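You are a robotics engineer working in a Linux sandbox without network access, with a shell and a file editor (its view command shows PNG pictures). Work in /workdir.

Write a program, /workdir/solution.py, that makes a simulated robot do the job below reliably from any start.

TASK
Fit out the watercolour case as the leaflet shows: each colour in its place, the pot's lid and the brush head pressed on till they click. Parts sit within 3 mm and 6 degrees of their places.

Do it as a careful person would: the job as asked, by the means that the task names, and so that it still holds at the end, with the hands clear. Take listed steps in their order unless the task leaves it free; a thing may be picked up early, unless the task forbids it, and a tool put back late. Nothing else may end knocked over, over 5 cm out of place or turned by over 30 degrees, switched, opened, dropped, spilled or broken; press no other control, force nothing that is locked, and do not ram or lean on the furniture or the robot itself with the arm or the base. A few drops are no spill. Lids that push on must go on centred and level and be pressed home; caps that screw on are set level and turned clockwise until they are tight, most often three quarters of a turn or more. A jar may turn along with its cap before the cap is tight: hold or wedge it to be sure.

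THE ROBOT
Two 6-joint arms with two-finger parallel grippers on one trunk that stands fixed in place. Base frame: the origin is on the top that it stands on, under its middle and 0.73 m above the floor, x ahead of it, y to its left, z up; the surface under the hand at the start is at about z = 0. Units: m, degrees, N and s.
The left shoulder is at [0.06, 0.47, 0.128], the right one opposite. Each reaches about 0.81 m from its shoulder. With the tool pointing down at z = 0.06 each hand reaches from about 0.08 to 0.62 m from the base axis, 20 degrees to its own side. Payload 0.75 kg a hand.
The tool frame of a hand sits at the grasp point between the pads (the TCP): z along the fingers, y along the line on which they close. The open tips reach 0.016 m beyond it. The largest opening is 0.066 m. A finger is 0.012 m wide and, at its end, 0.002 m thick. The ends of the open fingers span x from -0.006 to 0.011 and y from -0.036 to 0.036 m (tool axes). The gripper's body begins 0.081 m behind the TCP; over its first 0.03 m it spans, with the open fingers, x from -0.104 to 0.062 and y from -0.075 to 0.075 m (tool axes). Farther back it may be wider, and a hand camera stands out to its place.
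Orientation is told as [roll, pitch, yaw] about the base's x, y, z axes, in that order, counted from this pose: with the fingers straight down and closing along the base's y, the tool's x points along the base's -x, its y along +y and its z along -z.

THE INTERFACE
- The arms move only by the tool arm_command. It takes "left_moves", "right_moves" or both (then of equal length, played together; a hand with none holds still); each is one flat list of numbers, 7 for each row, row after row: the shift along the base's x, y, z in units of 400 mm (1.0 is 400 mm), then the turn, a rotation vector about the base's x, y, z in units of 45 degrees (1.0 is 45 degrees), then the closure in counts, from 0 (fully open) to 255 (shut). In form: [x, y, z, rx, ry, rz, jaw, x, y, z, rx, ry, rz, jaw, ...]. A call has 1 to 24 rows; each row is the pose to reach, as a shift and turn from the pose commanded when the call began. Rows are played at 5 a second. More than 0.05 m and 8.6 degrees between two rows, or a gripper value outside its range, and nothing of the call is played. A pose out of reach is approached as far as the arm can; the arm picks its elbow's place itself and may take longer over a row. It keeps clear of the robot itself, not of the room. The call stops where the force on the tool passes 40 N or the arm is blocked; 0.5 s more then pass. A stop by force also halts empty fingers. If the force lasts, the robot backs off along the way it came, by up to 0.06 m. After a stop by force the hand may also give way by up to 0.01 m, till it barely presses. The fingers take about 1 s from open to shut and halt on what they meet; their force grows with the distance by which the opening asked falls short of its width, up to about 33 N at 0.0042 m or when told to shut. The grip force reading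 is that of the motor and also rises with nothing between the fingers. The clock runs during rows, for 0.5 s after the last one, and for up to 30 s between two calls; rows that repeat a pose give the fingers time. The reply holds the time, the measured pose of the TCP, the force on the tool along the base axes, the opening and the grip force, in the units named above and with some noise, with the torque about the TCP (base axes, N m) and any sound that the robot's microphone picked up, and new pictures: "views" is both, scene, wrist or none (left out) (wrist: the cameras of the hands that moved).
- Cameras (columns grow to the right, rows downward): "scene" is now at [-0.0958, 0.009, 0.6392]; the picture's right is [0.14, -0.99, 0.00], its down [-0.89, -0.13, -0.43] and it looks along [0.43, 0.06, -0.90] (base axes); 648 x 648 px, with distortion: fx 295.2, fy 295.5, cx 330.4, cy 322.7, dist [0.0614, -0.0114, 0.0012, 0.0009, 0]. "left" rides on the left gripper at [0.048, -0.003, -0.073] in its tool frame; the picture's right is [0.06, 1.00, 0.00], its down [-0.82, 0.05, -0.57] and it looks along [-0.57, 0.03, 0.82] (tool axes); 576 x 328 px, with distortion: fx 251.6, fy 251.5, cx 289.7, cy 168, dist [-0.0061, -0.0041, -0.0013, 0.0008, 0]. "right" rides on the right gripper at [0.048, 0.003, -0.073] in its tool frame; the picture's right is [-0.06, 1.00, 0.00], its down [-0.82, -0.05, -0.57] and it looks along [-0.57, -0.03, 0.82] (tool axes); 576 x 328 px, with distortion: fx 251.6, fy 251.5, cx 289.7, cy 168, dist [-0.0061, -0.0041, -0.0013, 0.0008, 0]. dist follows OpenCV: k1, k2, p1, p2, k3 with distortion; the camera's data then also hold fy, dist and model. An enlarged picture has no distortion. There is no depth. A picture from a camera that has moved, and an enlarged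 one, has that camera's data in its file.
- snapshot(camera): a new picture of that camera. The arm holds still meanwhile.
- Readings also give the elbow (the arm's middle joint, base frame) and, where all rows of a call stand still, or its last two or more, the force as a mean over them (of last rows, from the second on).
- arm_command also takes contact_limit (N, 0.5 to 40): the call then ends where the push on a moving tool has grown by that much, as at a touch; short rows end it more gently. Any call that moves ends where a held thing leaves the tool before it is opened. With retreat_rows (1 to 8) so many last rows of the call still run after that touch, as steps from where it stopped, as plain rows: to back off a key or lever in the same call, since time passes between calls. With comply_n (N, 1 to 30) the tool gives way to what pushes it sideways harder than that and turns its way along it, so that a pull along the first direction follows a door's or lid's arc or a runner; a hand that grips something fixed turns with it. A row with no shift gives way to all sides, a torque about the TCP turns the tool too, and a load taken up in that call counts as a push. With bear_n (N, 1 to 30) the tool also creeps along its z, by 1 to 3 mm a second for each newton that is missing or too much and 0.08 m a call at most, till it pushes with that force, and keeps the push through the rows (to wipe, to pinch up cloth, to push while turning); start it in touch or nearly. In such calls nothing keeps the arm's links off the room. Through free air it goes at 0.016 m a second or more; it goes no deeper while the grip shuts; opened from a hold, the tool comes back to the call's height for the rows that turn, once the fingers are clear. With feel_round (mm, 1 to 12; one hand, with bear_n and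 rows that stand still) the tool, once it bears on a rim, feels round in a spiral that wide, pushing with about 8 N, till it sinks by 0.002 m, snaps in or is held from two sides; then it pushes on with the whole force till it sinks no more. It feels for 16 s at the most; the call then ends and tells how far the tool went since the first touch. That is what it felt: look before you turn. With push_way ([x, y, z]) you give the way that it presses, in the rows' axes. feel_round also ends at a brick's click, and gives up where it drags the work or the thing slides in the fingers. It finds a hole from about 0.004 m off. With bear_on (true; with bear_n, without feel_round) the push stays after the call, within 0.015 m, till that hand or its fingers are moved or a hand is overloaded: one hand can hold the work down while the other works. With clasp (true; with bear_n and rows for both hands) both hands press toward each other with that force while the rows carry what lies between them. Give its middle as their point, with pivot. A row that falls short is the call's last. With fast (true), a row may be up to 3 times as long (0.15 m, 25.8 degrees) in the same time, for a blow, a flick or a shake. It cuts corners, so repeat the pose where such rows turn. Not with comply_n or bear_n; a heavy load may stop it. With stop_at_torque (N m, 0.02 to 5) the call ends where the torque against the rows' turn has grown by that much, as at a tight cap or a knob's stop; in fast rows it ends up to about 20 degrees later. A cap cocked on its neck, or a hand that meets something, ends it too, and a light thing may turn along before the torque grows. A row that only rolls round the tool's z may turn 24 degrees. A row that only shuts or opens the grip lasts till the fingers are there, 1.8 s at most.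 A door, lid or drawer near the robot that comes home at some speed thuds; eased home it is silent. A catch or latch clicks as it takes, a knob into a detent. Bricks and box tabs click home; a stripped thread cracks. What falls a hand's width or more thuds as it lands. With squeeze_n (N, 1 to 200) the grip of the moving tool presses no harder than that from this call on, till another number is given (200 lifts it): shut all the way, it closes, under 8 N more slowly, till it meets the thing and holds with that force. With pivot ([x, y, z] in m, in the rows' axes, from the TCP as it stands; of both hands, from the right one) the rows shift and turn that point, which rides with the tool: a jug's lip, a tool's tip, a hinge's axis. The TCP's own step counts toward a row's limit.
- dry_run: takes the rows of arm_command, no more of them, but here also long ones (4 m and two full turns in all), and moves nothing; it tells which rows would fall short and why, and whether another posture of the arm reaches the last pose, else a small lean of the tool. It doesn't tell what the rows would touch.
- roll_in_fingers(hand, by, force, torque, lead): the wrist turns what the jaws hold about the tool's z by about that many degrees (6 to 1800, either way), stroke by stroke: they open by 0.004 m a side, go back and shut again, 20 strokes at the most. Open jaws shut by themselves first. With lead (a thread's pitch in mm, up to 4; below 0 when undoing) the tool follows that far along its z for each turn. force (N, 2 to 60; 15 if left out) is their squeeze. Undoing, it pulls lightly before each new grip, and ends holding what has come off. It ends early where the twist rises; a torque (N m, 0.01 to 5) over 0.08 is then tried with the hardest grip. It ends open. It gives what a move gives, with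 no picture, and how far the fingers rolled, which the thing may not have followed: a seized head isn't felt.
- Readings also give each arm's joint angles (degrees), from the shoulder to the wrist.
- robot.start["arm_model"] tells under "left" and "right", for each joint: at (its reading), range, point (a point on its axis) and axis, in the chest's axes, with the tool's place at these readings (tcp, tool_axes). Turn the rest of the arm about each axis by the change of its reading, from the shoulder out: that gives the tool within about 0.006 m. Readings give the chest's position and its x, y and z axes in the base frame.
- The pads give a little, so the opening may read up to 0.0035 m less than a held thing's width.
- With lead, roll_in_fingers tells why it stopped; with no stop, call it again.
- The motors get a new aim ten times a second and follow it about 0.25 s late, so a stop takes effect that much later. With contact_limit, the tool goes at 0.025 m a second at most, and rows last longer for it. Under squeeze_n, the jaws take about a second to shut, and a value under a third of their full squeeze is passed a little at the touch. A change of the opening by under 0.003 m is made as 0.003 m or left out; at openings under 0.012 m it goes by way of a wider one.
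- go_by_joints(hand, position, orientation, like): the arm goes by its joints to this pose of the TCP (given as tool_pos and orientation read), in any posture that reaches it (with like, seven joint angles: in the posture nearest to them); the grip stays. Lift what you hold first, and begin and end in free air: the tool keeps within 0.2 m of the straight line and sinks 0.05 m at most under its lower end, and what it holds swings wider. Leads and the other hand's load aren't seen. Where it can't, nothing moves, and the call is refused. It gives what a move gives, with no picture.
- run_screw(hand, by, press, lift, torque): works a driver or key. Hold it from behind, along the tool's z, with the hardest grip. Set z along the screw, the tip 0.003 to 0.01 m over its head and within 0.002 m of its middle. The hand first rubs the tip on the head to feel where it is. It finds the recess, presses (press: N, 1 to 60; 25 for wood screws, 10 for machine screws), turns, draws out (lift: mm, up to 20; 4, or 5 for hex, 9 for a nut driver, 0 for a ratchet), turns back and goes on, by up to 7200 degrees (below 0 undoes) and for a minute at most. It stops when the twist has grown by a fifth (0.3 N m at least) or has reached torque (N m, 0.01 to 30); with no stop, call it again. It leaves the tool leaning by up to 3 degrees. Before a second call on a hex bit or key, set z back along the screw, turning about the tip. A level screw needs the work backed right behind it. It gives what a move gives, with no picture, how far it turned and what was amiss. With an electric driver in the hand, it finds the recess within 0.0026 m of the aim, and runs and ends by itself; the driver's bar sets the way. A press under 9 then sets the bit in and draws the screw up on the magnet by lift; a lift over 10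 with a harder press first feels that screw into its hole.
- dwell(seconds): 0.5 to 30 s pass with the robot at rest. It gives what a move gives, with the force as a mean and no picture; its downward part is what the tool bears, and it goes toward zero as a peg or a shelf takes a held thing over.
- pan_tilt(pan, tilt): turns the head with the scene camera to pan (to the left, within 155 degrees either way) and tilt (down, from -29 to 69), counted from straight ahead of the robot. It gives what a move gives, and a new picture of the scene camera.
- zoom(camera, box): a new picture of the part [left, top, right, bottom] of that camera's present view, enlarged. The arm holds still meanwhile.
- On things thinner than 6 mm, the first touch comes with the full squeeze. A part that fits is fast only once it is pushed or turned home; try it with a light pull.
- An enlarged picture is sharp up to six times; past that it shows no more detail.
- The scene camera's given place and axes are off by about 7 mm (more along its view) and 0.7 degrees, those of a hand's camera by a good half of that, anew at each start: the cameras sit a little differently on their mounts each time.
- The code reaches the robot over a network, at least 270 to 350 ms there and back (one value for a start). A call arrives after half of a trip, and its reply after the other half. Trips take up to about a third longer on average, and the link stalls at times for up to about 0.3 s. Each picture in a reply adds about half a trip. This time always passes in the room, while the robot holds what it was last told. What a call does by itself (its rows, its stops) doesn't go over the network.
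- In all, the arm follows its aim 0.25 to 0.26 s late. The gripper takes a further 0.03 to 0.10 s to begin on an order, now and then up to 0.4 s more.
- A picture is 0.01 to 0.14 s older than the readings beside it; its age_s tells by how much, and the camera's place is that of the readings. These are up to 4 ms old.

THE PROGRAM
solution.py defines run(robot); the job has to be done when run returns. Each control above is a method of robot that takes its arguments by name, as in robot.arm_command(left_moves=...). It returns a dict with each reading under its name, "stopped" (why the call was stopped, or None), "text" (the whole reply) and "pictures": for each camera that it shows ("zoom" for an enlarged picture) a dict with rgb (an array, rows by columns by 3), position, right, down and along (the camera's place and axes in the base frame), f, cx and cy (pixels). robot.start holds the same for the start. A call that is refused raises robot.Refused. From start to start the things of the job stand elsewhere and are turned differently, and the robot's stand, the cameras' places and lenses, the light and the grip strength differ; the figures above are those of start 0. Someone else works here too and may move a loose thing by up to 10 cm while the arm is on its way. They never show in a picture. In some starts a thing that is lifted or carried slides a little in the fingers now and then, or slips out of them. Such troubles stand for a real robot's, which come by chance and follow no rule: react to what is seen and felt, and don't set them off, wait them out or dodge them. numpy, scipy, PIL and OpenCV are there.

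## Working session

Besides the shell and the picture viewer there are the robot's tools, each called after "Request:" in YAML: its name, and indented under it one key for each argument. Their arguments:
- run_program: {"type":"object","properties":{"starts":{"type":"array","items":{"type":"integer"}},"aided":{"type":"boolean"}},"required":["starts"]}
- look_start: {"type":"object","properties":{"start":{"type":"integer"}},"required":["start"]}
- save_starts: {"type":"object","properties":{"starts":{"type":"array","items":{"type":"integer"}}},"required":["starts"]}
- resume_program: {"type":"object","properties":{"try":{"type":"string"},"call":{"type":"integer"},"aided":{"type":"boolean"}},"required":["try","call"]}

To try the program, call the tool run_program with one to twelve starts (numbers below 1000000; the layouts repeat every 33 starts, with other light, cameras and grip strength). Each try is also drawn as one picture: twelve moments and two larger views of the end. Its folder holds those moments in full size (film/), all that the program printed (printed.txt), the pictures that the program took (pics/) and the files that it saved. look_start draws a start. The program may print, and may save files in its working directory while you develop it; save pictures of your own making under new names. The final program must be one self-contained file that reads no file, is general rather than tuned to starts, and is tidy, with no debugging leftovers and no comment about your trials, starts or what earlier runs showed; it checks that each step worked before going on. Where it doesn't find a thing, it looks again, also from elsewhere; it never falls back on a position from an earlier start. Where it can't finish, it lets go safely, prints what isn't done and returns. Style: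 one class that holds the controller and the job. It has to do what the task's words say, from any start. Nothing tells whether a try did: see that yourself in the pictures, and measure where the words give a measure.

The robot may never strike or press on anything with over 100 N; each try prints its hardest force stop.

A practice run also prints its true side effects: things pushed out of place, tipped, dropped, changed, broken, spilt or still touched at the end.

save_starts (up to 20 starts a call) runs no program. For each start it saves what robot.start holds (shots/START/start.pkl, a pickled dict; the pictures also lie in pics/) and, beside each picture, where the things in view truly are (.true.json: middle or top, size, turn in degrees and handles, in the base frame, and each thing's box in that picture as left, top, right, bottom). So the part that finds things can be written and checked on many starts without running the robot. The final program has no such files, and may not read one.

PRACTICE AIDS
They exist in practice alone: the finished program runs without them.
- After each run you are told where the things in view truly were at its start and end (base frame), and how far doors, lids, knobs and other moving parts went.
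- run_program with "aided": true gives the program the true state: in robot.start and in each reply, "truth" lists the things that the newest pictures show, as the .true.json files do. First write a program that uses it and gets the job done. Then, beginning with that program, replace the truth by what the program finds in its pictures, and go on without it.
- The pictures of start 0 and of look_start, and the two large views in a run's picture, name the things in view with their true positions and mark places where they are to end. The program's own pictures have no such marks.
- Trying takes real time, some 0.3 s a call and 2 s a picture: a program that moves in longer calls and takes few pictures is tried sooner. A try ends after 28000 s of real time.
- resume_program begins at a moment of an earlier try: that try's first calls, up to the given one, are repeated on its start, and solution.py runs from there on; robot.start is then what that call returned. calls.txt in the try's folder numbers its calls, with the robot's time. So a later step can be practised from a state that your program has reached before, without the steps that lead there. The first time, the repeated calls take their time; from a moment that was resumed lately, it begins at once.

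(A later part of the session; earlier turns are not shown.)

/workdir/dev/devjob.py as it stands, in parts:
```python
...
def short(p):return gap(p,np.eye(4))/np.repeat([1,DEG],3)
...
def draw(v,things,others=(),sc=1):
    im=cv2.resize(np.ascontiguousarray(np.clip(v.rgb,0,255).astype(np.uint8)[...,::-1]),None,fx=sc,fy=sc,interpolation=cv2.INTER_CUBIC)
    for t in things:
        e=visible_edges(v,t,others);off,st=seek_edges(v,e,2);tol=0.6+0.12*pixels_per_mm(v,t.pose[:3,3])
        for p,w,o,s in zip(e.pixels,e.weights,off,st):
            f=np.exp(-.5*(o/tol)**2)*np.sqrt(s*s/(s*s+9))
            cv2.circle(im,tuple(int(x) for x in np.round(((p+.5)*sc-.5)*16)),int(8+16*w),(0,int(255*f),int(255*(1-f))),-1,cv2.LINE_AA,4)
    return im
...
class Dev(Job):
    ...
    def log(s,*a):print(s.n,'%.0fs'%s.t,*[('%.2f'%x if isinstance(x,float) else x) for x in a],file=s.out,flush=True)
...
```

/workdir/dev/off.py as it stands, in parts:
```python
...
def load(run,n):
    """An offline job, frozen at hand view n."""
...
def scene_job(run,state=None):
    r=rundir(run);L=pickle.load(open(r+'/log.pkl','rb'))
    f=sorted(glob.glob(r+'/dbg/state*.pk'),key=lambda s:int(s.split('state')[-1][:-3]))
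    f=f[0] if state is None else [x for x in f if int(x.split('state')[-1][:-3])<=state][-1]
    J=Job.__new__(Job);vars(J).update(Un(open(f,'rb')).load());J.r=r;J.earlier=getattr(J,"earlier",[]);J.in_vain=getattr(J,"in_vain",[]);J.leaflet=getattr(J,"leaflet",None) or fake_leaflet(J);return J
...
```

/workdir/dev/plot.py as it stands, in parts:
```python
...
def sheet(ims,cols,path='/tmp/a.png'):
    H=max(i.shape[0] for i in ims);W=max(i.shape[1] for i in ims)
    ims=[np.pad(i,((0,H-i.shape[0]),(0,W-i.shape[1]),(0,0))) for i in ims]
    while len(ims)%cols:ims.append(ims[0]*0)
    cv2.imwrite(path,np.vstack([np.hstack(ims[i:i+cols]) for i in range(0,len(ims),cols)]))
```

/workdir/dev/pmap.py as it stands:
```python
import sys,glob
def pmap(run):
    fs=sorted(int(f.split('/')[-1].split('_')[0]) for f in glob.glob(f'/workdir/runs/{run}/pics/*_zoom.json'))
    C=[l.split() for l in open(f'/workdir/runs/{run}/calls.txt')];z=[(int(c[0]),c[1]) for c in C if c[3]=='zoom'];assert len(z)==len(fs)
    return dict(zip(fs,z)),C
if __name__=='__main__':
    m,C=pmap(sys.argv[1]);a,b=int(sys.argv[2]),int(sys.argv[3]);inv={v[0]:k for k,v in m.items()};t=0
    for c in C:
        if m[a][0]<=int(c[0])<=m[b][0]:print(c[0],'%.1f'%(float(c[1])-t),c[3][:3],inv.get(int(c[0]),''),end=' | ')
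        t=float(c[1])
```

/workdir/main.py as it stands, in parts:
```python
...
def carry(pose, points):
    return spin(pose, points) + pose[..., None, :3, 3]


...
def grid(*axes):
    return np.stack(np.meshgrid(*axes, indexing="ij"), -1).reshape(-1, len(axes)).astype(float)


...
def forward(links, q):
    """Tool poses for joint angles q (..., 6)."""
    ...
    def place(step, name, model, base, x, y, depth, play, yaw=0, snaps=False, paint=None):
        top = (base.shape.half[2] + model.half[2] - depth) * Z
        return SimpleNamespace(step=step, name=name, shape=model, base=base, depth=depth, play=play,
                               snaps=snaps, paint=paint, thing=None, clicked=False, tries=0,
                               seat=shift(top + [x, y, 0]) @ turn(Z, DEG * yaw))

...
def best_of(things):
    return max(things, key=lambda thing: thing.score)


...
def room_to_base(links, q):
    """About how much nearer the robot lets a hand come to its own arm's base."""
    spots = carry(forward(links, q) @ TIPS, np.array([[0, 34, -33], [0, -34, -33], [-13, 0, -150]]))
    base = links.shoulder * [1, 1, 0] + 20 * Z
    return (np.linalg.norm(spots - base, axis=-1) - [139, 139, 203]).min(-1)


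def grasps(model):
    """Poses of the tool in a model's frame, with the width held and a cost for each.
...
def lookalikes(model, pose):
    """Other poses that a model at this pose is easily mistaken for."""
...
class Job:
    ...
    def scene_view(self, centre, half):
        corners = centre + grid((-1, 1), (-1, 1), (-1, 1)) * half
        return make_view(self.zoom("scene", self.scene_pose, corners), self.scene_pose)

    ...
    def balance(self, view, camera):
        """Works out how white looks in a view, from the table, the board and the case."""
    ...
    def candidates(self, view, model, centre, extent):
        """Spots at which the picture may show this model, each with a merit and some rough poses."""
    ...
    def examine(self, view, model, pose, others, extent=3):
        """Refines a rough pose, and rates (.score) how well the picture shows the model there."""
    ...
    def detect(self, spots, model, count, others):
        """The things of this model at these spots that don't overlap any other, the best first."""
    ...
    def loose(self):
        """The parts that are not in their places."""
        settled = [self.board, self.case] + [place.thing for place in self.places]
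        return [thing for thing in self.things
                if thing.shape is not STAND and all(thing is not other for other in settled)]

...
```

```bash
cd /workdir; for s in 53 54 55 56 57 58 59 60; do echo "--- $s"; grep -hE "TROUBLE|SHORT|STOPPED|EXC|END|CHECK.*False|NOT HOME|STUCK|SKEW" runs/050_start$s/log.txt | cut -c1-190; done; for s in 17; do echo "--- $s"; grep -hE "TROUBLE|SHORT|STOPPED|EXC|END|NOT HOME|STUCK|SKEW|took" runs/050_start$s/log.txt | sed -e 's/lean.*SKEW/SKEW/' | cut -c1-110; done
```

```text
--- 53
106 944s CHECK beige pan False 0.68 [ 0.2  1.3  3.2  4.1  0.1 -0.2] beige brown 2.09
158 1323s CHECK pot False 0.82 [-2.  -1.7  2.5 -0.  -0.2  0.1]
200 1499s END real 1292 cpu 134 []
--- 54
58 557s SHORT ["left hand out of reach, approached as far as the arm can: row 2 (row 2: the arm would meet the robot's body; short by 0.02 m and 0.0 degrees)"] [  9.  -2. 141.  -4.  77.  -6.
58 557s TROUBLE the left hand can't get there
58 569s STOPPED stopped in row 6 (left hand): the force on the tool passed its limit at 47 N (the readings are from after the stop); the commanded pose is now the measured one
58 569s TROUBLE stopped in row 6 (left hand): the force on the tool passed its limit at 47 N (the readings are from after the stop); the commanded pose is now the measured one
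58 578s STOPPED stopped in row 22 (left hand): the force on the tool passed its limit at 46 N (the readings are from after the stop); the commanded pose is now the measured one
58 578s TROUBLE stopped in row 22 (left hand): the force on the tool passed its limit at 46 N (the readings are from after the stop); the commanded pose is now the measured one
58 593s SHORT ["left hand out of reach, approached as far as the arm can: row 20 (row 20: the arm would meet the robot's body; short by 0.016 m and 1.0 degrees)"] [ 50.   6. 151. -42. 101.  
58 593s TROUBLE the left hand can't get there
58 599s SHORT ["left hand out of reach, approached as far as the arm can: row 2 (row 2: the arm would meet the robot's body; short by 0.006 m and 0.0 degrees)"] [ 50.   7. 151. -42. 101.  74
58 599s TROUBLE the left hand can't get there
82 856s == plan pink pan left stage 48.23 lean [22. 22.] [177. 397.  11.] [396. 264.  22.] SKEW [ 0. -0. -0. 24.  0.  0.]
83 879s TROUBLE the pan is not where it was
91 989s == plan pink pan left stage 52.44 lean [22. 23.] [177. 396.  10.] [333. 341.  22.] SKEW [-0. -0. -0. 24. -0.  0.]
92 1027s SHORT ["left hand out of reach, approached as far as the arm can: row 2 (row 2: the arm would meet the robot's body; short by 0.005 m and 1.0 degrees)"] [-31. -18. 148.  -2.  67.  -
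92 1027s TROUBLE the left hand can't get there
93 1042s SHORT ["left hand out of reach, approached as far as the arm can: row 1 (row 1: the arm would meet the robot's body; short by 0.003 m and 1.0 degrees)"] [-102.    5.  163.   85.   6
93 1042s TROUBLE the left hand can't get there
220 2000s END real 1796 cpu 304 []
--- 55
229 1801s CHECK block False 0.78 [ 0.5  3.3  0.4  0.1 -0.1 -0.2]
252 1856s END real 1555 cpu 234 []
--- 56
23 230s STOPPED stopped in row 3 (left hand): the held thing left the tool; the commanded pose is now the measured one
23 230s TROUBLE stopped in row 3 (left hand): the held thing left the tool; the commanded pose is now the measured one
132 1133s TROUBLE the dish is not where it was
199 1567s END real 1399 cpu 223 []
--- 57
190 1526s END real 1219 cpu 130 []
--- 58
20 246s STOPPED stopped in row 6 (right hand): the held thing left the tool; the commanded pose is now the measured one
20 246s TROUBLE stopped in row 6 (right hand): the held thing left the tool; the commanded pose is now the measured one
194 1584s CHECK blue pan False 0.45 [ 0.1 -0.2  0.6  1.  -0.6  1.4] blue purple 3.44
202 1623s CHECK blue pan False 0.80 [-0.2 -1.2  0.9  8.2  1.4 -0.1] blue purple 3.15
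226 1717s END real 1437 cpu 184 []
--- 59
33 309s == plan yellow pan left final 12.57 lean [23. 23.] [185. 417.   7.] [426. 239.  47.] SKEW [ -0.  -0.  -0.   0.  -0. -24.]
78 641s TROUBLE the pan is not where it was
194 1454s END real 1386 cpu 199 []
--- 60
29 326s TROUBLE the fingers closed to 0 mm on the carrier
34 422s TROUBLE the fingers closed to 0 mm on the carrier
41 546s TROUBLE the fingers closed to 0 mm on the carrier
44 637s TROUBLE the fingers closed to 0 mm on the carrier
47 720s TROUBLE the fingers closed to 0 mm on the carrier
51 855s TROUBLE the fingers closed to 0 mm on the carrier
54 969s TROUBLE the fingers closed to 0 mm on the carrier
57 1085s TROUBLE the fingers closed to 0 mm on the carrier
63 1225s TROUBLE the fingers closed to 0 mm on the carrier
79 1520s TROUBLE the fingers closed to 0 mm on the carrier
83 1660s TROUBLE the fingers closed to 0 mm on the carrier
83 1660s EXC 'too many troubles'
83 1660s END real 1908 cpu 818 ['near carrier', 'yellow pan', 'orange pan', 'red pan', 'pink pan', 'purple pan', 'teal pan', 'green pan', 'beige pan', 'brown pan', 'grey pan', 'black pan', '
--- 17
19 209s took 0.00 38.00
19 209s TROUBLE the fingers closed to 0 mm on the carrier
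22 305s took 37.60 38.00
26 330s STOPPED stopped in row 19 (right hand): the held thing left the tool; the commanded pose is now the me
26 330s TROUBLE stopped in row 19 (right hand): the held thing left the tool; the commanded pose is now the me
30 429s took 37.60 38.00
37 485s took 37.60 38.00
43 528s == plan yellow pan left final 21.04 SKEW [ 0.  0. -0. -0.  0. 36.]
44 566s took 35.50 31.00
44 566s TROUBLE the fingers closed to 36 mm on the pan
44 575s STOPPED stopped in row 15 (left hand): the held thing left the tool; the commanded pose is now the mea
44 575s TROUBLE stopped in row 15 (left hand): the held thing left the tool; the commanded pose is now the mea
49 674s == plan orange pan left final 8.46 SKEW [  0.  -0.  -0.   0.   0. -24.]
50 688s took 34.90 31.00
50 688s TROUBLE the fingers closed to 35 mm on the pan
65 898s == plan red pan left final 11.62 SKEW [ 0. -0. -0.  0.  0. 36.]
66 938s took 35.50 31.00
66 938s TROUBLE the fingers closed to 36 mm on the pan
80 1160s == plan pink pan left final 11.81 SKEW [  0.   0.  -0.  -0.   0. -36.]
81 1193s took 35.50 31.00
81 1193s TROUBLE the fingers closed to 36 mm on the pan
94 1402s == plan purple pan left final 12.30 SKEW [ -0.   0.  -0.  -0.  -0. -36.]
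95 1435s took 35.50 31.00
95 1435s TROUBLE the fingers closed to 36 mm on the pan
107 1605s == plan blue pan left final 14.32 SKEW [ -0.  -0.  -0.   0.   0. -36.]
108 1632s took 35.50 31.00
108 1632s TROUBLE the fingers closed to 36 mm on the pan
121 1844s took 29.80 31.00
123 1895s took 29.80 31.00
125 1926s took 29.80 31.00
132 1967s took 29.80 31.00
139 2013s took 29.80 31.00
146 2051s took 29.80 31.00
153 2097s took 29.80 31.00
160 2146s took 29.80 31.00
166 2168s == plan teal pan left final 8.27 SKEW [  0.   0.  -0.  -0.   0. -24.]
167 2190s took 35.10 31.00
167 2190s TROUBLE the fingers closed to 35 mm on the pan
170 2282s == plan green pan left final 11.86 SKEW [ 0.  0. -0.  0.  0. 36.]
171 2310s took 35.50 31.00
171 2310s TROUBLE the fingers closed to 36 mm on the pan
174 2404s took 29.80 31.00
181 2444s took 29.80 31.00
195 2481s EXC 'done'
195 2481s END real 2154 cpu 676 []
```

```bash
cd /workdir; grep -vE "state|   p " runs/050_start60/log.txt | cut -c1-210 | head -90
```

```text
17 168s inspect [219.45 515.47   9.97] [('pan', 0.63, array([220.91, 515.49,  10.21]), np.float64(-0.0))]
17 168s survey [('stand', 0.55), ('handle', 0.64), ('pot', 0.62), ('block', 0.58), ('pan', 0.66), ('pan', 0.6), ('pan', 0.63)] missing []
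17 168s == plan far carrier right stage 7.93 lean [1. 0.] [ 399. -184.   19.] [149.  -9.   6.]
18 184s refind 0.86 [ 0.1 -0.1 -0.8  0.5  0.1  0.3]
18 197s took 37.60 38.00
19 202s   grasp 0.63 [ 0.63 -0.11 -0.2   0.01 -0.    0.18]
19 207s   lower -3.00 [-1.14  0.19  7.11  0.19] -> [-0.4   0.49  1.16  0.52 -0.06  0.23] f [-2. -3.  8.]
19 213s == plan far carrier left final 1.96 lean [1. 0.] [149.  -7.   6.] [412. 121.  39.]
20 225s refind 0.73 [ 0.3  2.8  0.1 -0.7 -0.1  0.1]
20 243s took 37.60 38.00
21 247s   grasp 0.66 [-0.83  0.08 -1.22  0.    0.36  0.09]
22 247s   reg 0.43 0.43 [ 0.37 -1.63 -0.8  -0.06 -0.08  0.03]
23 250s   grasp 0.65 [-0.02  0.03  0.02 -0.   -0.03  0.03]
24 250s   reg 0.45 0.45 [ 0.17 -1.91 -0.6  -0.14 -0.11  0.03]
24 257s   plunge False 4 h 5.4 [ 0.4  0.2  0.1  0.  -0. ] -> [0.6 0.1 5.2] f [-6.  7.  5.]
24 262s   rub 2.20 [-0.5  0.9  2.1  0.4  0.2 -0. ] f [-1.  1.  3.]
24 267s   rub 3 [-0.4 -0.6  2.1 -0.1 -0.  -0. ] f [-4.  4.  4.]
24 272s   rub 3.80 [-0.4 -0.6  2.   0.  -0.2 -0.1] f [-3.  4.  5.]
25 272s   grasp 0.65 [ 0.31 -0.   -0.36 -0.02  1.17 -0.06]
26 272s   reg 0.50 0.50 [ 0.16 -1.81 -0.6  -0.1  -0.01  0.03]
26 286s   plunge False 8 h 4.6 [ 0.4 -0.2  0.7 -0.4 -0. ] -> [ 1.2 -0.7  4. ] f [-4.  3.  5.]
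26 290s   rub 2.20 [ 1.2 -0.3  3.9 -0.1 -0.4  0. ] f [-2.  3.  5.]
26 295s   rub 3 [-1.   0.2 -0.1  0.3  0.1 -0.2] f [-2.  2. -0.]
27 302s   reg 0.62 0.62 [ 0.05 -1.78 -0.47 -0.12 -0.08  0.02]
28 302s CHECK far carrier True 0.73 [-0.4  0.8  0.5 -0.1 -0.  -0.1]
28 302s == plan near carrier right final 7.83 lean [30. 30.] [ 469. -184.   19.] [352. 121.  39.]
29 313s refind 0.86 [-2.2  0.5 -0.8  0.5  0.   0.3]
29 326s took 0.00 38.00
29 326s TROUBLE the fingers closed to 0 mm on the carrier
30 386s inspect [182.55 176.06  14.58] [('pan', 0.73, array([184.2 , 177.33,  14.41]), np.float64(0.88))]
31 394s inspect [220.91 515.49  10.21] [('pan', 0.6, array([219.44, 515.56,  10.73]), np.float64(0.0))]
31 394s survey [('stand', 0.55), ('handle', 0.64), ('pot', 0.6), ('block', 0.6), ('pan', 0.66), ('pan', 0.62), ('pan', 0.6)] missing []
31 394s == plan near carrier left final 1.82 lean [2. 0.] [402. 119.  52.] [352. 121.  39.]
32 402s refind 0.57 [10.8 36.4 -0.2  1.6 -0.6  1.6]
32 402s == plan near carrier left final 1.70 lean [0. 0.] [412. 155.  52.] [352. 121.  39.]
33 406s refind 0.57 [  0.8 -20.5   0.2   1.8   0.1  -0.1]
33 406s == plan near carrier left final 2.58 lean [1. 0.] [413. 135.  52.] [352. 121.  39.]
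34 412s refind 0.58 [-2.7 -1.  -0.5 -0.8 -0.   0.2]
34 422s took 0.00 38.00
34 422s TROUBLE the fingers closed to 0 mm on the carrier
36 491s inspect [ 491.16 -143.83   18.82] []
37 496s inspect [ 491.66 -169.59   19.3 ] []
37 496s inspect [ 545.91 -181.71   24.03] [('pot', 0.84, array([ 545.02, -182.21,   22.98]), np.float64(1.0))]
38 511s inspect [219.44 515.56  10.73] [('pan', 0.67, array([219.52, 515.35,  10.55]), np.float64(-0.0))]
38 511s survey [('stand', 0.54), ('block', 0.59), ('pan', 0.66), ('pan', 0.62)] missing []
38 511s == plan near carrier left final 3.08 lean [2. 0.] [402. 119.  52.] [352. 121.  39.]
39 518s refind 0.55 [ 8.5 12.9  0.1  4.5 -0.7  1.9]
39 518s == plan near carrier left final 4.40 lean [5. 8.] [410. 132.  52.] [352. 121.  39.]
40 528s refind 0.58 [  3.5 -20.5   0.1  -4.    0.1  -0.3]
40 528s == plan near carrier left final 4.55 lean [9. 8.] [413. 111.  52.] [352. 121.  39.]
41 533s refind 0.59 [ 0.1  3.7  0.5  1.6 -0.1 -0.1]
41 546s took 0.00 38.00
41 546s TROUBLE the fingers closed to 0 mm on the carrier
42 606s inspect [219.52 515.35  10.55] [('pan', 0.68, array([220.3 , 515.61,  10.59]), np.float64(0.01))]
42 606s survey [('stand', 0.55), ('handle', 0.65), ('pot', 0.6), ('block', 0.61), ('pan', 0.62)] missing []
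42 606s == plan near carrier left final 4.13 lean [2. 0.] [402. 119.  52.] [352. 121.  39.]
43 613s refind 0.56 [10.6 14.5 -0.6  3.  -0.6  1.6]
43 613s == plan near carrier left final 5.12 lean [6. 8.] [412. 133.  51.] [352. 121.  39.]
44 617s refind 0.59 [ 0.7  2.6 -0.8 -0.6  0.1 -0. ]
44 637s took 0.00 38.00
44 637s TROUBLE the fingers closed to 0 mm on the carrier
45 697s inspect [220.3  515.61  10.59] [('pan', 0.62, array([219.46, 515.55,  10.78]), np.float64(-0.0))]
45 697s survey [('stand', 0.55), ('handle', 0.65), ('pot', 0.6), ('block', 0.61), ('pan', 0.62), ('pan', 0.62), ('pan', 0.62)] missing []
45 697s == plan near carrier left final 4.64 lean [2. 0.] [402. 119.  52.] [352. 121.  39.]
46 704s refind 0.57 [ 8.3 14.8 -0.5  3.  -0.7  1.7]
46 704s == plan near carrier left final 5.03 lean [1. 0.] [410. 134.  51.] [352. 121.  39.]
47 709s refind 0.57 [ 2.8  0.4  0.4 -0.1  0.1 -0.1]
47 720s took 0.00 38.00
47 720s TROUBLE the fingers closed to 0 mm on the carrier
48 780s inspect [219.46 515.55  10.78] [('pan', 0.64, array([219.61, 515.52,  10.71]), np.float64(-0.0))]
48 780s survey [('stand', 0.55), ('pot', 0.6), ('block', 0.61), ('pan', 0.66), ('pan', 0.66), ('pan', 0.62), ('pan', 0.64)] missing []
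48 780s == plan yellow pan left stage 28.41 lean [7. 8.] [441. 336.  19.] [431. 322.  19.]
48 780s == plan yellow pan left stage 6.74 lean [2. 0.] [401. 119.  52.] [329. 295.  18.]
49 802s refind 0.52 [  8.3 -11.6  -0.5   1.6  -0.8   1.6]
49 802s == plan yellow pan left stage 28.41 lean [1. 0.] [441. 336.  19.] [445. 320.  19.]
49 802s == plan yellow pan left stage 6.62 lean [1. 0.] [410. 107.  51.] [398. 271.  18.]
50 821s refind 0.58 [ 3.1 24.9  0.1  1.4 -0.  -0. ]
50 821s == plan yellow pan left stage 28.42 lean [7. 8.] [441. 336.  19.] [447. 329.  19.]
50 821s == plan yellow pan left stage 6.51 lean [1. 0.] [413. 132.  51.] [423. 276.  18.]
51 842s refind 0.59 [-0.1  1.6 -0.2 -0.2 -0.3  0. ]
51 855s took 0.00 38.00
51 855s TROUBLE the fingers closed to 0 mm on the carrier
52 918s inspect [219.61 515.52  10.71] [('pan', 0.64, array([221.49, 514.99,  10.45]), np.float64(0.0))]
52 918s survey [('stand', 0.55), ('pot', 0.6), ('block', 0.59), ('pan', 0.62), ('pan', 0.62), ('pan', 0.64)] missing []
52 918s == plan orange pan left stage 28.93 lean [8. 7.] [483. 167.  19.] [487. 251.  19.]
52 918s == plan orange pan left stage 6.34 lean [2. 0.] [402. 119.  52.] [384. 274.  18.]
53 939s refind 0.58 [ 8.1 14.  -1.1  2.7 -0.6  1.7]
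53 939s == plan orange pan left stage 28.98 lean [8. 8.] [483. 167.  19.] [491. 232.  19.]
53 939s == plan orange pan left stage 6.84 lean [1. 0.] [410. 133.  51.] [313. 304.  18.]
54 957s refind 0.58 [ 3.   1.1  0.9  0.1 -0.1 -0.1]
```

```bash
cd /workdir/dev; cat > t31.py <<'P'
from off import *
from pmap import pmap
run=sys.argv[1];st=int(sys.argv[2]);m,C=pmap(run);inv={v[0]:k for k,v in m.items()}
J=scene_job(run,st);J.grasps={m.name:grasps(m) for m in PARTS}
calls=[int(c[0]) for c in C if c[3]=='zoom' and int(c[0])>st]
a=next(c for c in calls if all(c+i in inv for i in range(9)))
class R:
    def zoom(s,**k):
        f=f'/workdir/runs/{run}/pics/{inv[s.n]:03d}_zoom.json';s.n+=1;j=json.load(open(f));j['rgb']=cv2.imread(f[:-4]+'png')[...,::-1];return dict(pictures=dict(zoom=j))
J.robot=R();J.robot.n=a+1;J.earlier=J.loose();J.doubts=[];J.things=[J.board,J.case]+[p.thing for p in J.places if p.thing]
tiles=[(J.balance(J.scene_view(c,(165,165,0)),'scene'),c) for c in carry(J.case.pose,grid((-135,135),(-300,-30,240,430),[-11]))]
spots=[s for v,c in tiles for s in J.candidates(v,CARRIER,c,135)]
print([(s.place.round(),round(float(s.merit),2)) for s in sorted(spots,key=lambda s:-s.merit)[:8]])
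K=J.detect(spots,CARRIER,1,J.things)
for t in K:print('%.2f'%t.score,short(t.pose).round(),'%.2f'%t.match,'%.2f'%t.share)
sheet([draw(t.view,[t],J.things) for t in K[:2]],2)
P
grep state ../runs/050_start60/log.txt | head -4; python3 t31.py 050_start60 $(grep state ../runs/050_start60/log.txt | sed -n 3p | awk '{print $4}'); grep -vE "state|   p " ../runs/050_start54/log.txt | awk '$1>=56 && $1<=96' | cut -c1-260 | grep -v inspect
```

```text
17 168s state 72
19 213s state 91
28 302s state 136
31 394s state 178
[(array([433., 125.,  14.]), 0.75), (array([214., 121.,  14.]), 0.67), (array([433.,  95.,  14.]), 0.65), (array([433., 155.,  14.]), 0.65), (array([199., 118.,  14.]), 0.62), (array([217., 148.,  14.]), 0.59), (array([235., 118.,  14.]), 0.59), (array([199.,  94.,  14.]), 0.57)]
0.67 [402. 119.  52.  -1.   2.  88.] 0.62 1.00
0.48 [212. 119.  19.  -1.  -0.  90.] 0.42 0.86
56 524s   reg 0.24 0.72 [ 0.82  0.16 -0.82  0.    0.06  0.06] base [ 0.04 -0.    0.08]
57 524s CHECK red pan True 0.81 [ 0.3 -0.3 -0.3 -0.2 -0.1  0.2] red orange 2.83
57 524s dry 18 ok [-7, -6, -3] no []
57 524s == plan pink pan left stage 55.31 lean [38. 38.] [194. 454.  10.] [363. 336.  22.]
58 541s refind 0.51 [-1.9  1.   1.   0.2 -0.3  0.2] pink [0.   3.22]
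58 556s took 29.80 31.00
58 557s SHORT ["left hand out of reach, approached as far as the arm can: row 2 (row 2: the arm would meet the robot's body; short by 0.02 m and 0.0 degrees)"] [  9.  -2. 141.  -4.  77.  -6.]
58 557s TROUBLE the left hand can't get there
58 569s STOPPED stopped in row 6 (left hand): the force on the tool passed its limit at 47 N (the readings are from after the stop); the commanded pose is now the measured one
58 569s TROUBLE stopped in row 6 (left hand): the force on the tool passed its limit at 47 N (the readings are from after the stop); the commanded pose is now the measured one
58 578s STOPPED stopped in row 22 (left hand): the force on the tool passed its limit at 46 N (the readings are from after the stop); the commanded pose is now the measured one
58 578s TROUBLE stopped in row 22 (left hand): the force on the tool passed its limit at 46 N (the readings are from after the stop); the commanded pose is now the measured one
58 593s SHORT ["left hand out of reach, approached as far as the arm can: row 20 (row 20: the arm would meet the robot's body; short by 0.016 m and 1.0 degrees)"] [ 50.   6. 151. -42. 101.  74.]
58 593s TROUBLE the left hand can't get there
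58 596s HEARD thud
58 599s SHORT ["left hand out of reach, approached as far as the arm can: row 2 (row 2: the arm would meet the robot's body; short by 0.006 m and 0.0 degrees)"] [ 50.   7. 151. -42. 101.  74.]
58 599s TROUBLE the left hand can't get there
68 759s survey [('stand', 0.53), ('handle', 0.59), ('pot', 0.61), ('block', 0.62), ('pan', 0.62), ('pan', 0.6), ('pan', 0.65), ('pan', 0.59)] missing []
68 759s == plan purple pan left final 3.02 lean [8. 8.] [324. 394.  19.] [428.  67.  47.]
69 768s refind 0.85 [-2.   0.4  1.4  0.7  0.   0.5] purple [0.   7.32]
69 777s took 18.90 20.00
70 782s   grasp 0.74 [ 0.26  0.18 -0.08 -0.13 -0.97  0.4 ]
71 782s   reg 0.44 0.65 [ 0.65 -1.58 -0.98 -0.06 -0.03 -0.03] base [ 0.11 -0.8  -0.16]
72 787s   grasp 0.72 [ 0.01 -0.03 -0.01 -0.09  0.   -0.01]
73 787s   reg 0.41 0.58 [ 0.76 -1.34 -0.85 -0.07  0.03 -0.06] base [ 0.02  0.08 -0.02]
73 798s   plunge True 6 h 4.1 [-0.5  0.2  0.5  0.7  0.1] -> [ 0.8 -0.1  1.2] f [-2.  1.  2.]
73 799s   lower -2.50 [ 0.93 -0.16  1.21  0.07] -> [ 1.17 -0.37 -0.65 -0.28 -0.15  0.01] f [ 6. -7.  1.]
74 805s   reg 0.47 0.59 [ 0.21 -1.12 -0.91 -0.06 -0.    0.02] base [0.31 0.21 0.03]
75 805s CHECK purple pan True 0.72 [ 0.4 -0.4 -1.  -0.5 -0.9 -0.1] purple grey 3.18
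75 805s == plan blue pan left final 2.96 lean [7. 8.] [240. 190.  19.] [428.  41.  48.]
76 811s refind 0.76 [ 0.4  0.9  1.6 -0.3  0.1  0.3] blue [0.   7.58]
76 823s took 29.80 31.00
77 830s   grasp 0.77 [ 0.32  0.08  0.5  -0.12 -1.84  0.16]
78 830s   reg 0.45 0.45 [ 0.42 -0.02 -0.81 -0.17 -0.03 -0.03] base [ 0.15 -0.18  0.05]
79 833s   grasp 0.75 [ 0.17 -0.   -0.23 -0.03  0.32 -0.01]
80 833s   reg 0.48 0.48 [ 0.3   0.03 -0.8  -0.13 -0.01  0.04] base [-0.05 -0.    0.03]
80 845s   plunge False 7 h 5.1 [ 0.6 -1.5  0.5  0.8  0.1] -> [ 1.4 -2.4  4.3] f [ 1. -1.  4.]
80 850s   rub 2.20 [-0.3  2.7 -1.   0.6  0.5 -0.1] f [-3.  4.  1.]
81 856s   reg 0.46 0.59 [ 0.36 -0.74 -0.99 -0.07  0.01 -0.01] base [-0.33  0.56 -0.2 ]
82 856s CHECK blue pan True 0.76 [-0.3  0.6 -0.5  1.   0.2  0.2] blue purple 2.96
82 856s dry 38 ok [-8, -6, -5, -4, -1, 2] no [-8]
82 856s == plan pink pan left stage 48.23 lean [22. 22.] [177. 397.  11.] [396. 264.  22.] SKEW [ 0. -0. -0. 24.  0.  0.]
83 879s refind 0.36 [0. 0. 0. 0. 0. 0.] yellow [0. 0.]
83 879s TROUBLE the pan is not where it was
91 989s survey [('stand', 0.54), ('handle', 0.58), ('pot', 0.61), ('pan', 0.63), ('pan', 0.63), ('pan', 0.57)] missing []
91 989s dry 44 ok [-8, -8, -6, -4, -3, -1, 2, 6] no []
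91 989s == plan pink pan left stage 52.44 lean [22. 23.] [177. 396.  10.] [333. 341.  22.] SKEW [-0. -0. -0. 24. -0.  0.]
92 1014s refind 0.51 [ 0.3 -0.1  0.2  0.1  0.   0.5] yellow [0. 0.]
92 1027s SHORT ["left hand out of reach, approached as far as the arm can: row 2 (row 2: the arm would meet the robot's body; short by 0.005 m and 1.0 degrees)"] [-31. -18. 148.  -2.  67.  -8.]
92 1027s took 12.60 14.00
92 1027s TROUBLE the left hand can't get there
93 1040s   grasp 0.57 [ 1.04 -0.56 -5.44  2.12  5.88 -0.31]
93 1042s SHORT ["left hand out of reach, approached as far as the arm can: row 1 (row 1: the arm would meet the robot's body; short by 0.003 m and 1.0 degrees)"] [-102.    5.  163.   85.   65. -164.]
93 1042s TROUBLE the left hand can't get there
94 1051s   grasp 0.49 [-0.02 -0.09 -0.02 -0.23 -0.31  0.19]
94 1055s   lower -3.00 [ 0.31 -0.06  5.68  0.08] -> [-0.12 -0.99  4.45 -0.13 -0.73 -0.2 ] f [-2.  7. 28.]
```

View /tmp/a.png

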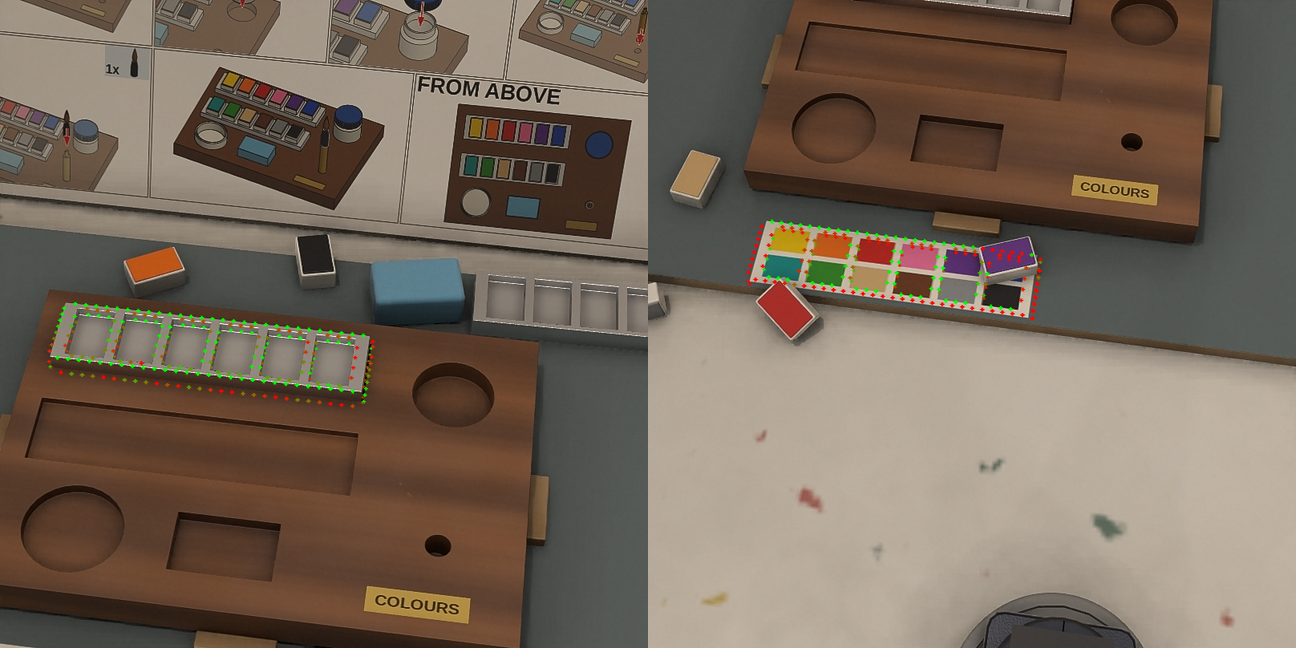

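```bash
cd /workdir/dev; cat >> t31.py <<'P'
S=sorted(spots,key=lambda s:-s.merit)
for i,s in enumerate(S):
    if np.linalg.norm(s.place[:2]-[494,-99])<45:
        t=best_of(J.examine(s.view,CARRIER,p,J.things) for p in s.poses);t=best_of([t]+[J.examine(s.view,CARRIER,p,J.things) for p in lookalikes(CARRIER,t.pose)]);print(i,s.place.round(),'%.2f'%s.merit,'%.2f'%t.score,short(t.pose).round(),'%.2f'%t.share)
print([(*s.place.round()[:2].astype(int).tolist(),round(float(s.merit),2)) for s in S[:30]])
P
python3 t31.py 050_start60 136 | tail -n +4; python3 - <<'P'
from off import *
L=pickle.load(open('/workdir/runs/050_start54/log.pkl','rb'));a=SimpleNamespace(**L['arms'][0])
for p in L['pics']:
    if 545<p['t']<612:
        T=lambda q:(a.base@forward(a.links,q+a.offsets)@TIPS)
        print('%.0f'%p['t'],p['rows'],'q',(p['q']/DEG).round().astype(int),'aim',(p['aim']/DEG).round().astype(int),'tip',T(p['q'])[:3,3].round().astype(int),'aimtip',T(p['aim'])[:3,3].round().astype(int),'rb %.0f'%room_to_base(a.links,p['q']),np.round(p['f']).astype(int),str(p['stopped'])[:16])
P
```

```text
14 [ 493. -100.   14.] 0.53 0.72 [ 488. -100.   19.    0.    1.   91.] 0.75
18 [ 493. -124.   14.] 0.49 0.72 [ 488. -100.   19.    0.    1.   91.] 0.74
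19 [ 505. -100.   14.] 0.49 0.67 [487. -74.  19.  -2.   1. -89.] 0.62
36 [493. -79.  14.] 0.46 0.72 [ 487. -100.   19.    0.    1.   91.] 0.75
43 [ 505. -127.   14.] 0.45 0.72 [ 487. -100.   19.   -1.    0.  -89.] 0.75
63 [508. -70.  14.] 0.42 0.58 [ 488. -100.   19.    1.    2.   91.] 0.51
100 [535. -85.  14.] 0.39 0.28 [548. -79.   6.   0.   0.  89.] 0.74
115 [ 535. -103.   14.] 0.37 0.37 [ 536. -104.    6.    0.    0.   93.] 0.73
128 [ 529. -115.   14.] 0.37 0.38 [ 535. -119.    6.   -0.   -0.   91.] 0.76
[(433, 125, 0.75), (214, 121, 0.67), (433, 95, 0.65), (433, 155, 0.65), (199, 118, 0.62), (217, 148, 0.59), (235, 118, 0.59), (199, 94, 0.57), (433, 179, 0.57), (214, 91, 0.57), (430, 71, 0.56), (217, 172, 0.54), (199, 67, 0.54), (235, 94, 0.54), (493, -100, 0.53), (199, 145, 0.51), (397, 131, 0.51), (535, -37, 0.49), (493, -124, 0.49), (505, -100, 0.49), (238, 67, 0.49), (535, -16, 0.49), (199, 40, 0.49), (235, 145, 0.49), (556, 83, 0.48), (535, -58, 0.48), (430, 50, 0.48), (556, 56, 0.48), (556, 35, 0.47), (538, 14, 0.47)]
547 5 q [  9   2 143  -4  69  -4] aim [  9   2 143  -4  69  -4] tip [197 457  15] aimtip [194 455  14] rb -4 [ 7  3 18] None
548 3 q [  9   3 143  -4  70  -5] aim [  8   4 142  -4  70  -5] tip [196 456  15] aimtip [195 454  14] rb -6 [ 2  4 19] None
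549 3 q [  9   4 142  -4  70  -5] aim [  8   4 142  -4  70  -6] tip [195 456  15] aimtip [195 454  13] rb -6 [ 2  3 22] None
551 3 q [  9   4 142  -4  70  -5] aim [  8   5 142  -4  70  -4] tip [196 456  15] aimtip [194 454  12] rb -5 [ 3  3 26] None
552 3 q [  9   4 142  -4  70  -4] aim [  8   4 142  -4  70  -5] tip [196 456  15] aimtip [196 455  14] rb -5 [ 1  3 18] None
554 2 q [  9   4 142  -5  70  -5] aim [  8   4 142  -4  70  -5] tip [196 454  15] aimtip [196 455  14] rb -6 [ 4 -1 13] None
556 6 q [  9  -1 141  -4  77  -6] aim [  8  -2 140  -4  77  -6] tip [194 454  41] aimtip [200 454  45] rb -3 [ 0  1 -5] None
557 15 q [  9  -2 141  -4  77  -6] aim [ -1  13 120 -35  69 -42] tip [193 455  44] aimtip [362 333  43] rb -3 [ 0  0 -4] None
558 4 q [  9  -2 141  -4  77  -6] aim [  8  -2 141  -4  77  -6] tip [193 455  44] aimtip [195 453  44] rb -2 [-1  2 -4] None
560 6 q [  9  -7 139  -4  84  -7] aim [  8  -7 139  -4  83  -7] tip [196 456  72] aimtip [198 455  71] rb 11 [ 1  0 -4] None
569 31 q [-41  31 122   6 114  92] aim [-41  41 120   6 105  91] tip [192 395  91] aimtip [190 396  32] rb 24 [ 2 -1  3] stopped in row 6
570 4 q [-41  31 122   6 114  92] aim [-41  30 122   6 114  92] tip [192 395  91] aimtip [193 394  93] rb 24 [0 0 3] None
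572 6 q [-41  27 123   6 117  93] aim [-41  25 123   6 118  93] tip [190 396 113] aimtip [191 395 120] rb 27 [ 4 -2 -5] None
578 22 q [-99  29 135  28 102  97] aim [-99  38 133  27  94  93] tip [168 365  80] aimtip [167 369  32] rb 10 [-1 -1  1] stopped in row 2
580 4 q [-99  29 135  28 102  97] aim [-99  28 135  28 102  97] tip [168 365  80] aimtip [167 364  81] rb 10 [-1  0 -1] None
582 6 q [-99  24 136  29 106  99] aim [-99  22 136  29 106  99] tip [168 365 105] aimtip [168 365 108] rb 14 [ 1 -5 -4] None
593 49 q [ 50   6 151 -42 101  74] aim [ 50  39 153 -34  77  98] tip [226 407 137] aimtip [175 378  35] rb 6 [1 1 2] None
595 4 q [ 50   6 151 -42 101  74] aim [ 50   6 150 -42 101  74] tip [226 407 137] aimtip [227 408 137] rb 5 [0 2 2] None
596 3 q [ 50   7 151 -42 101  74] aim [ 50   6 150 -42 101  74] tip [226 407 137] aimtip [227 408 137] rb 5 [1 1 3] None
598 2 q [ 50   7 151 -42 101  74] aim [ 50   6 150 -42 101  74] tip [226 407 137] aimtip [227 408 137] rb 5 [ 2  1 -1] None
599 4 q [ 50   7 151 -42 101  74] aim [ 53   8 148 -40 102  73] tip [225 407 136] aimtip [227 424 137] rb 4 [ 0 -1  2] None
601 4 q [ 50   7 151 -42 101  74] aim [ 50   7 151 -42 101  74] tip [225 407 136] aimtip [226 408 136] rb 4 [ 0 -1  2] None
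602 2 q [ 50   7 151 -41 101  73] aim [ 50   7 151 -42 101  74] tip [224 407 136] aimtip [226 408 136] rb 4 [ 0 -1 -2] None
605 8 q [ 51  -3 149 -44 109  64] aim [ 51  -4 149 -44 109  65] tip [224 408 177] aimtip [227 410 177] rb 30 [ 0  0 -3] None
609 18 q [ 26 -20 104  -1  95   1] aim [ 25 -20 103   0  95   0] tip [304 557 247] aimtip [307 558 255] rb 219 [-1  0 -4] None
```

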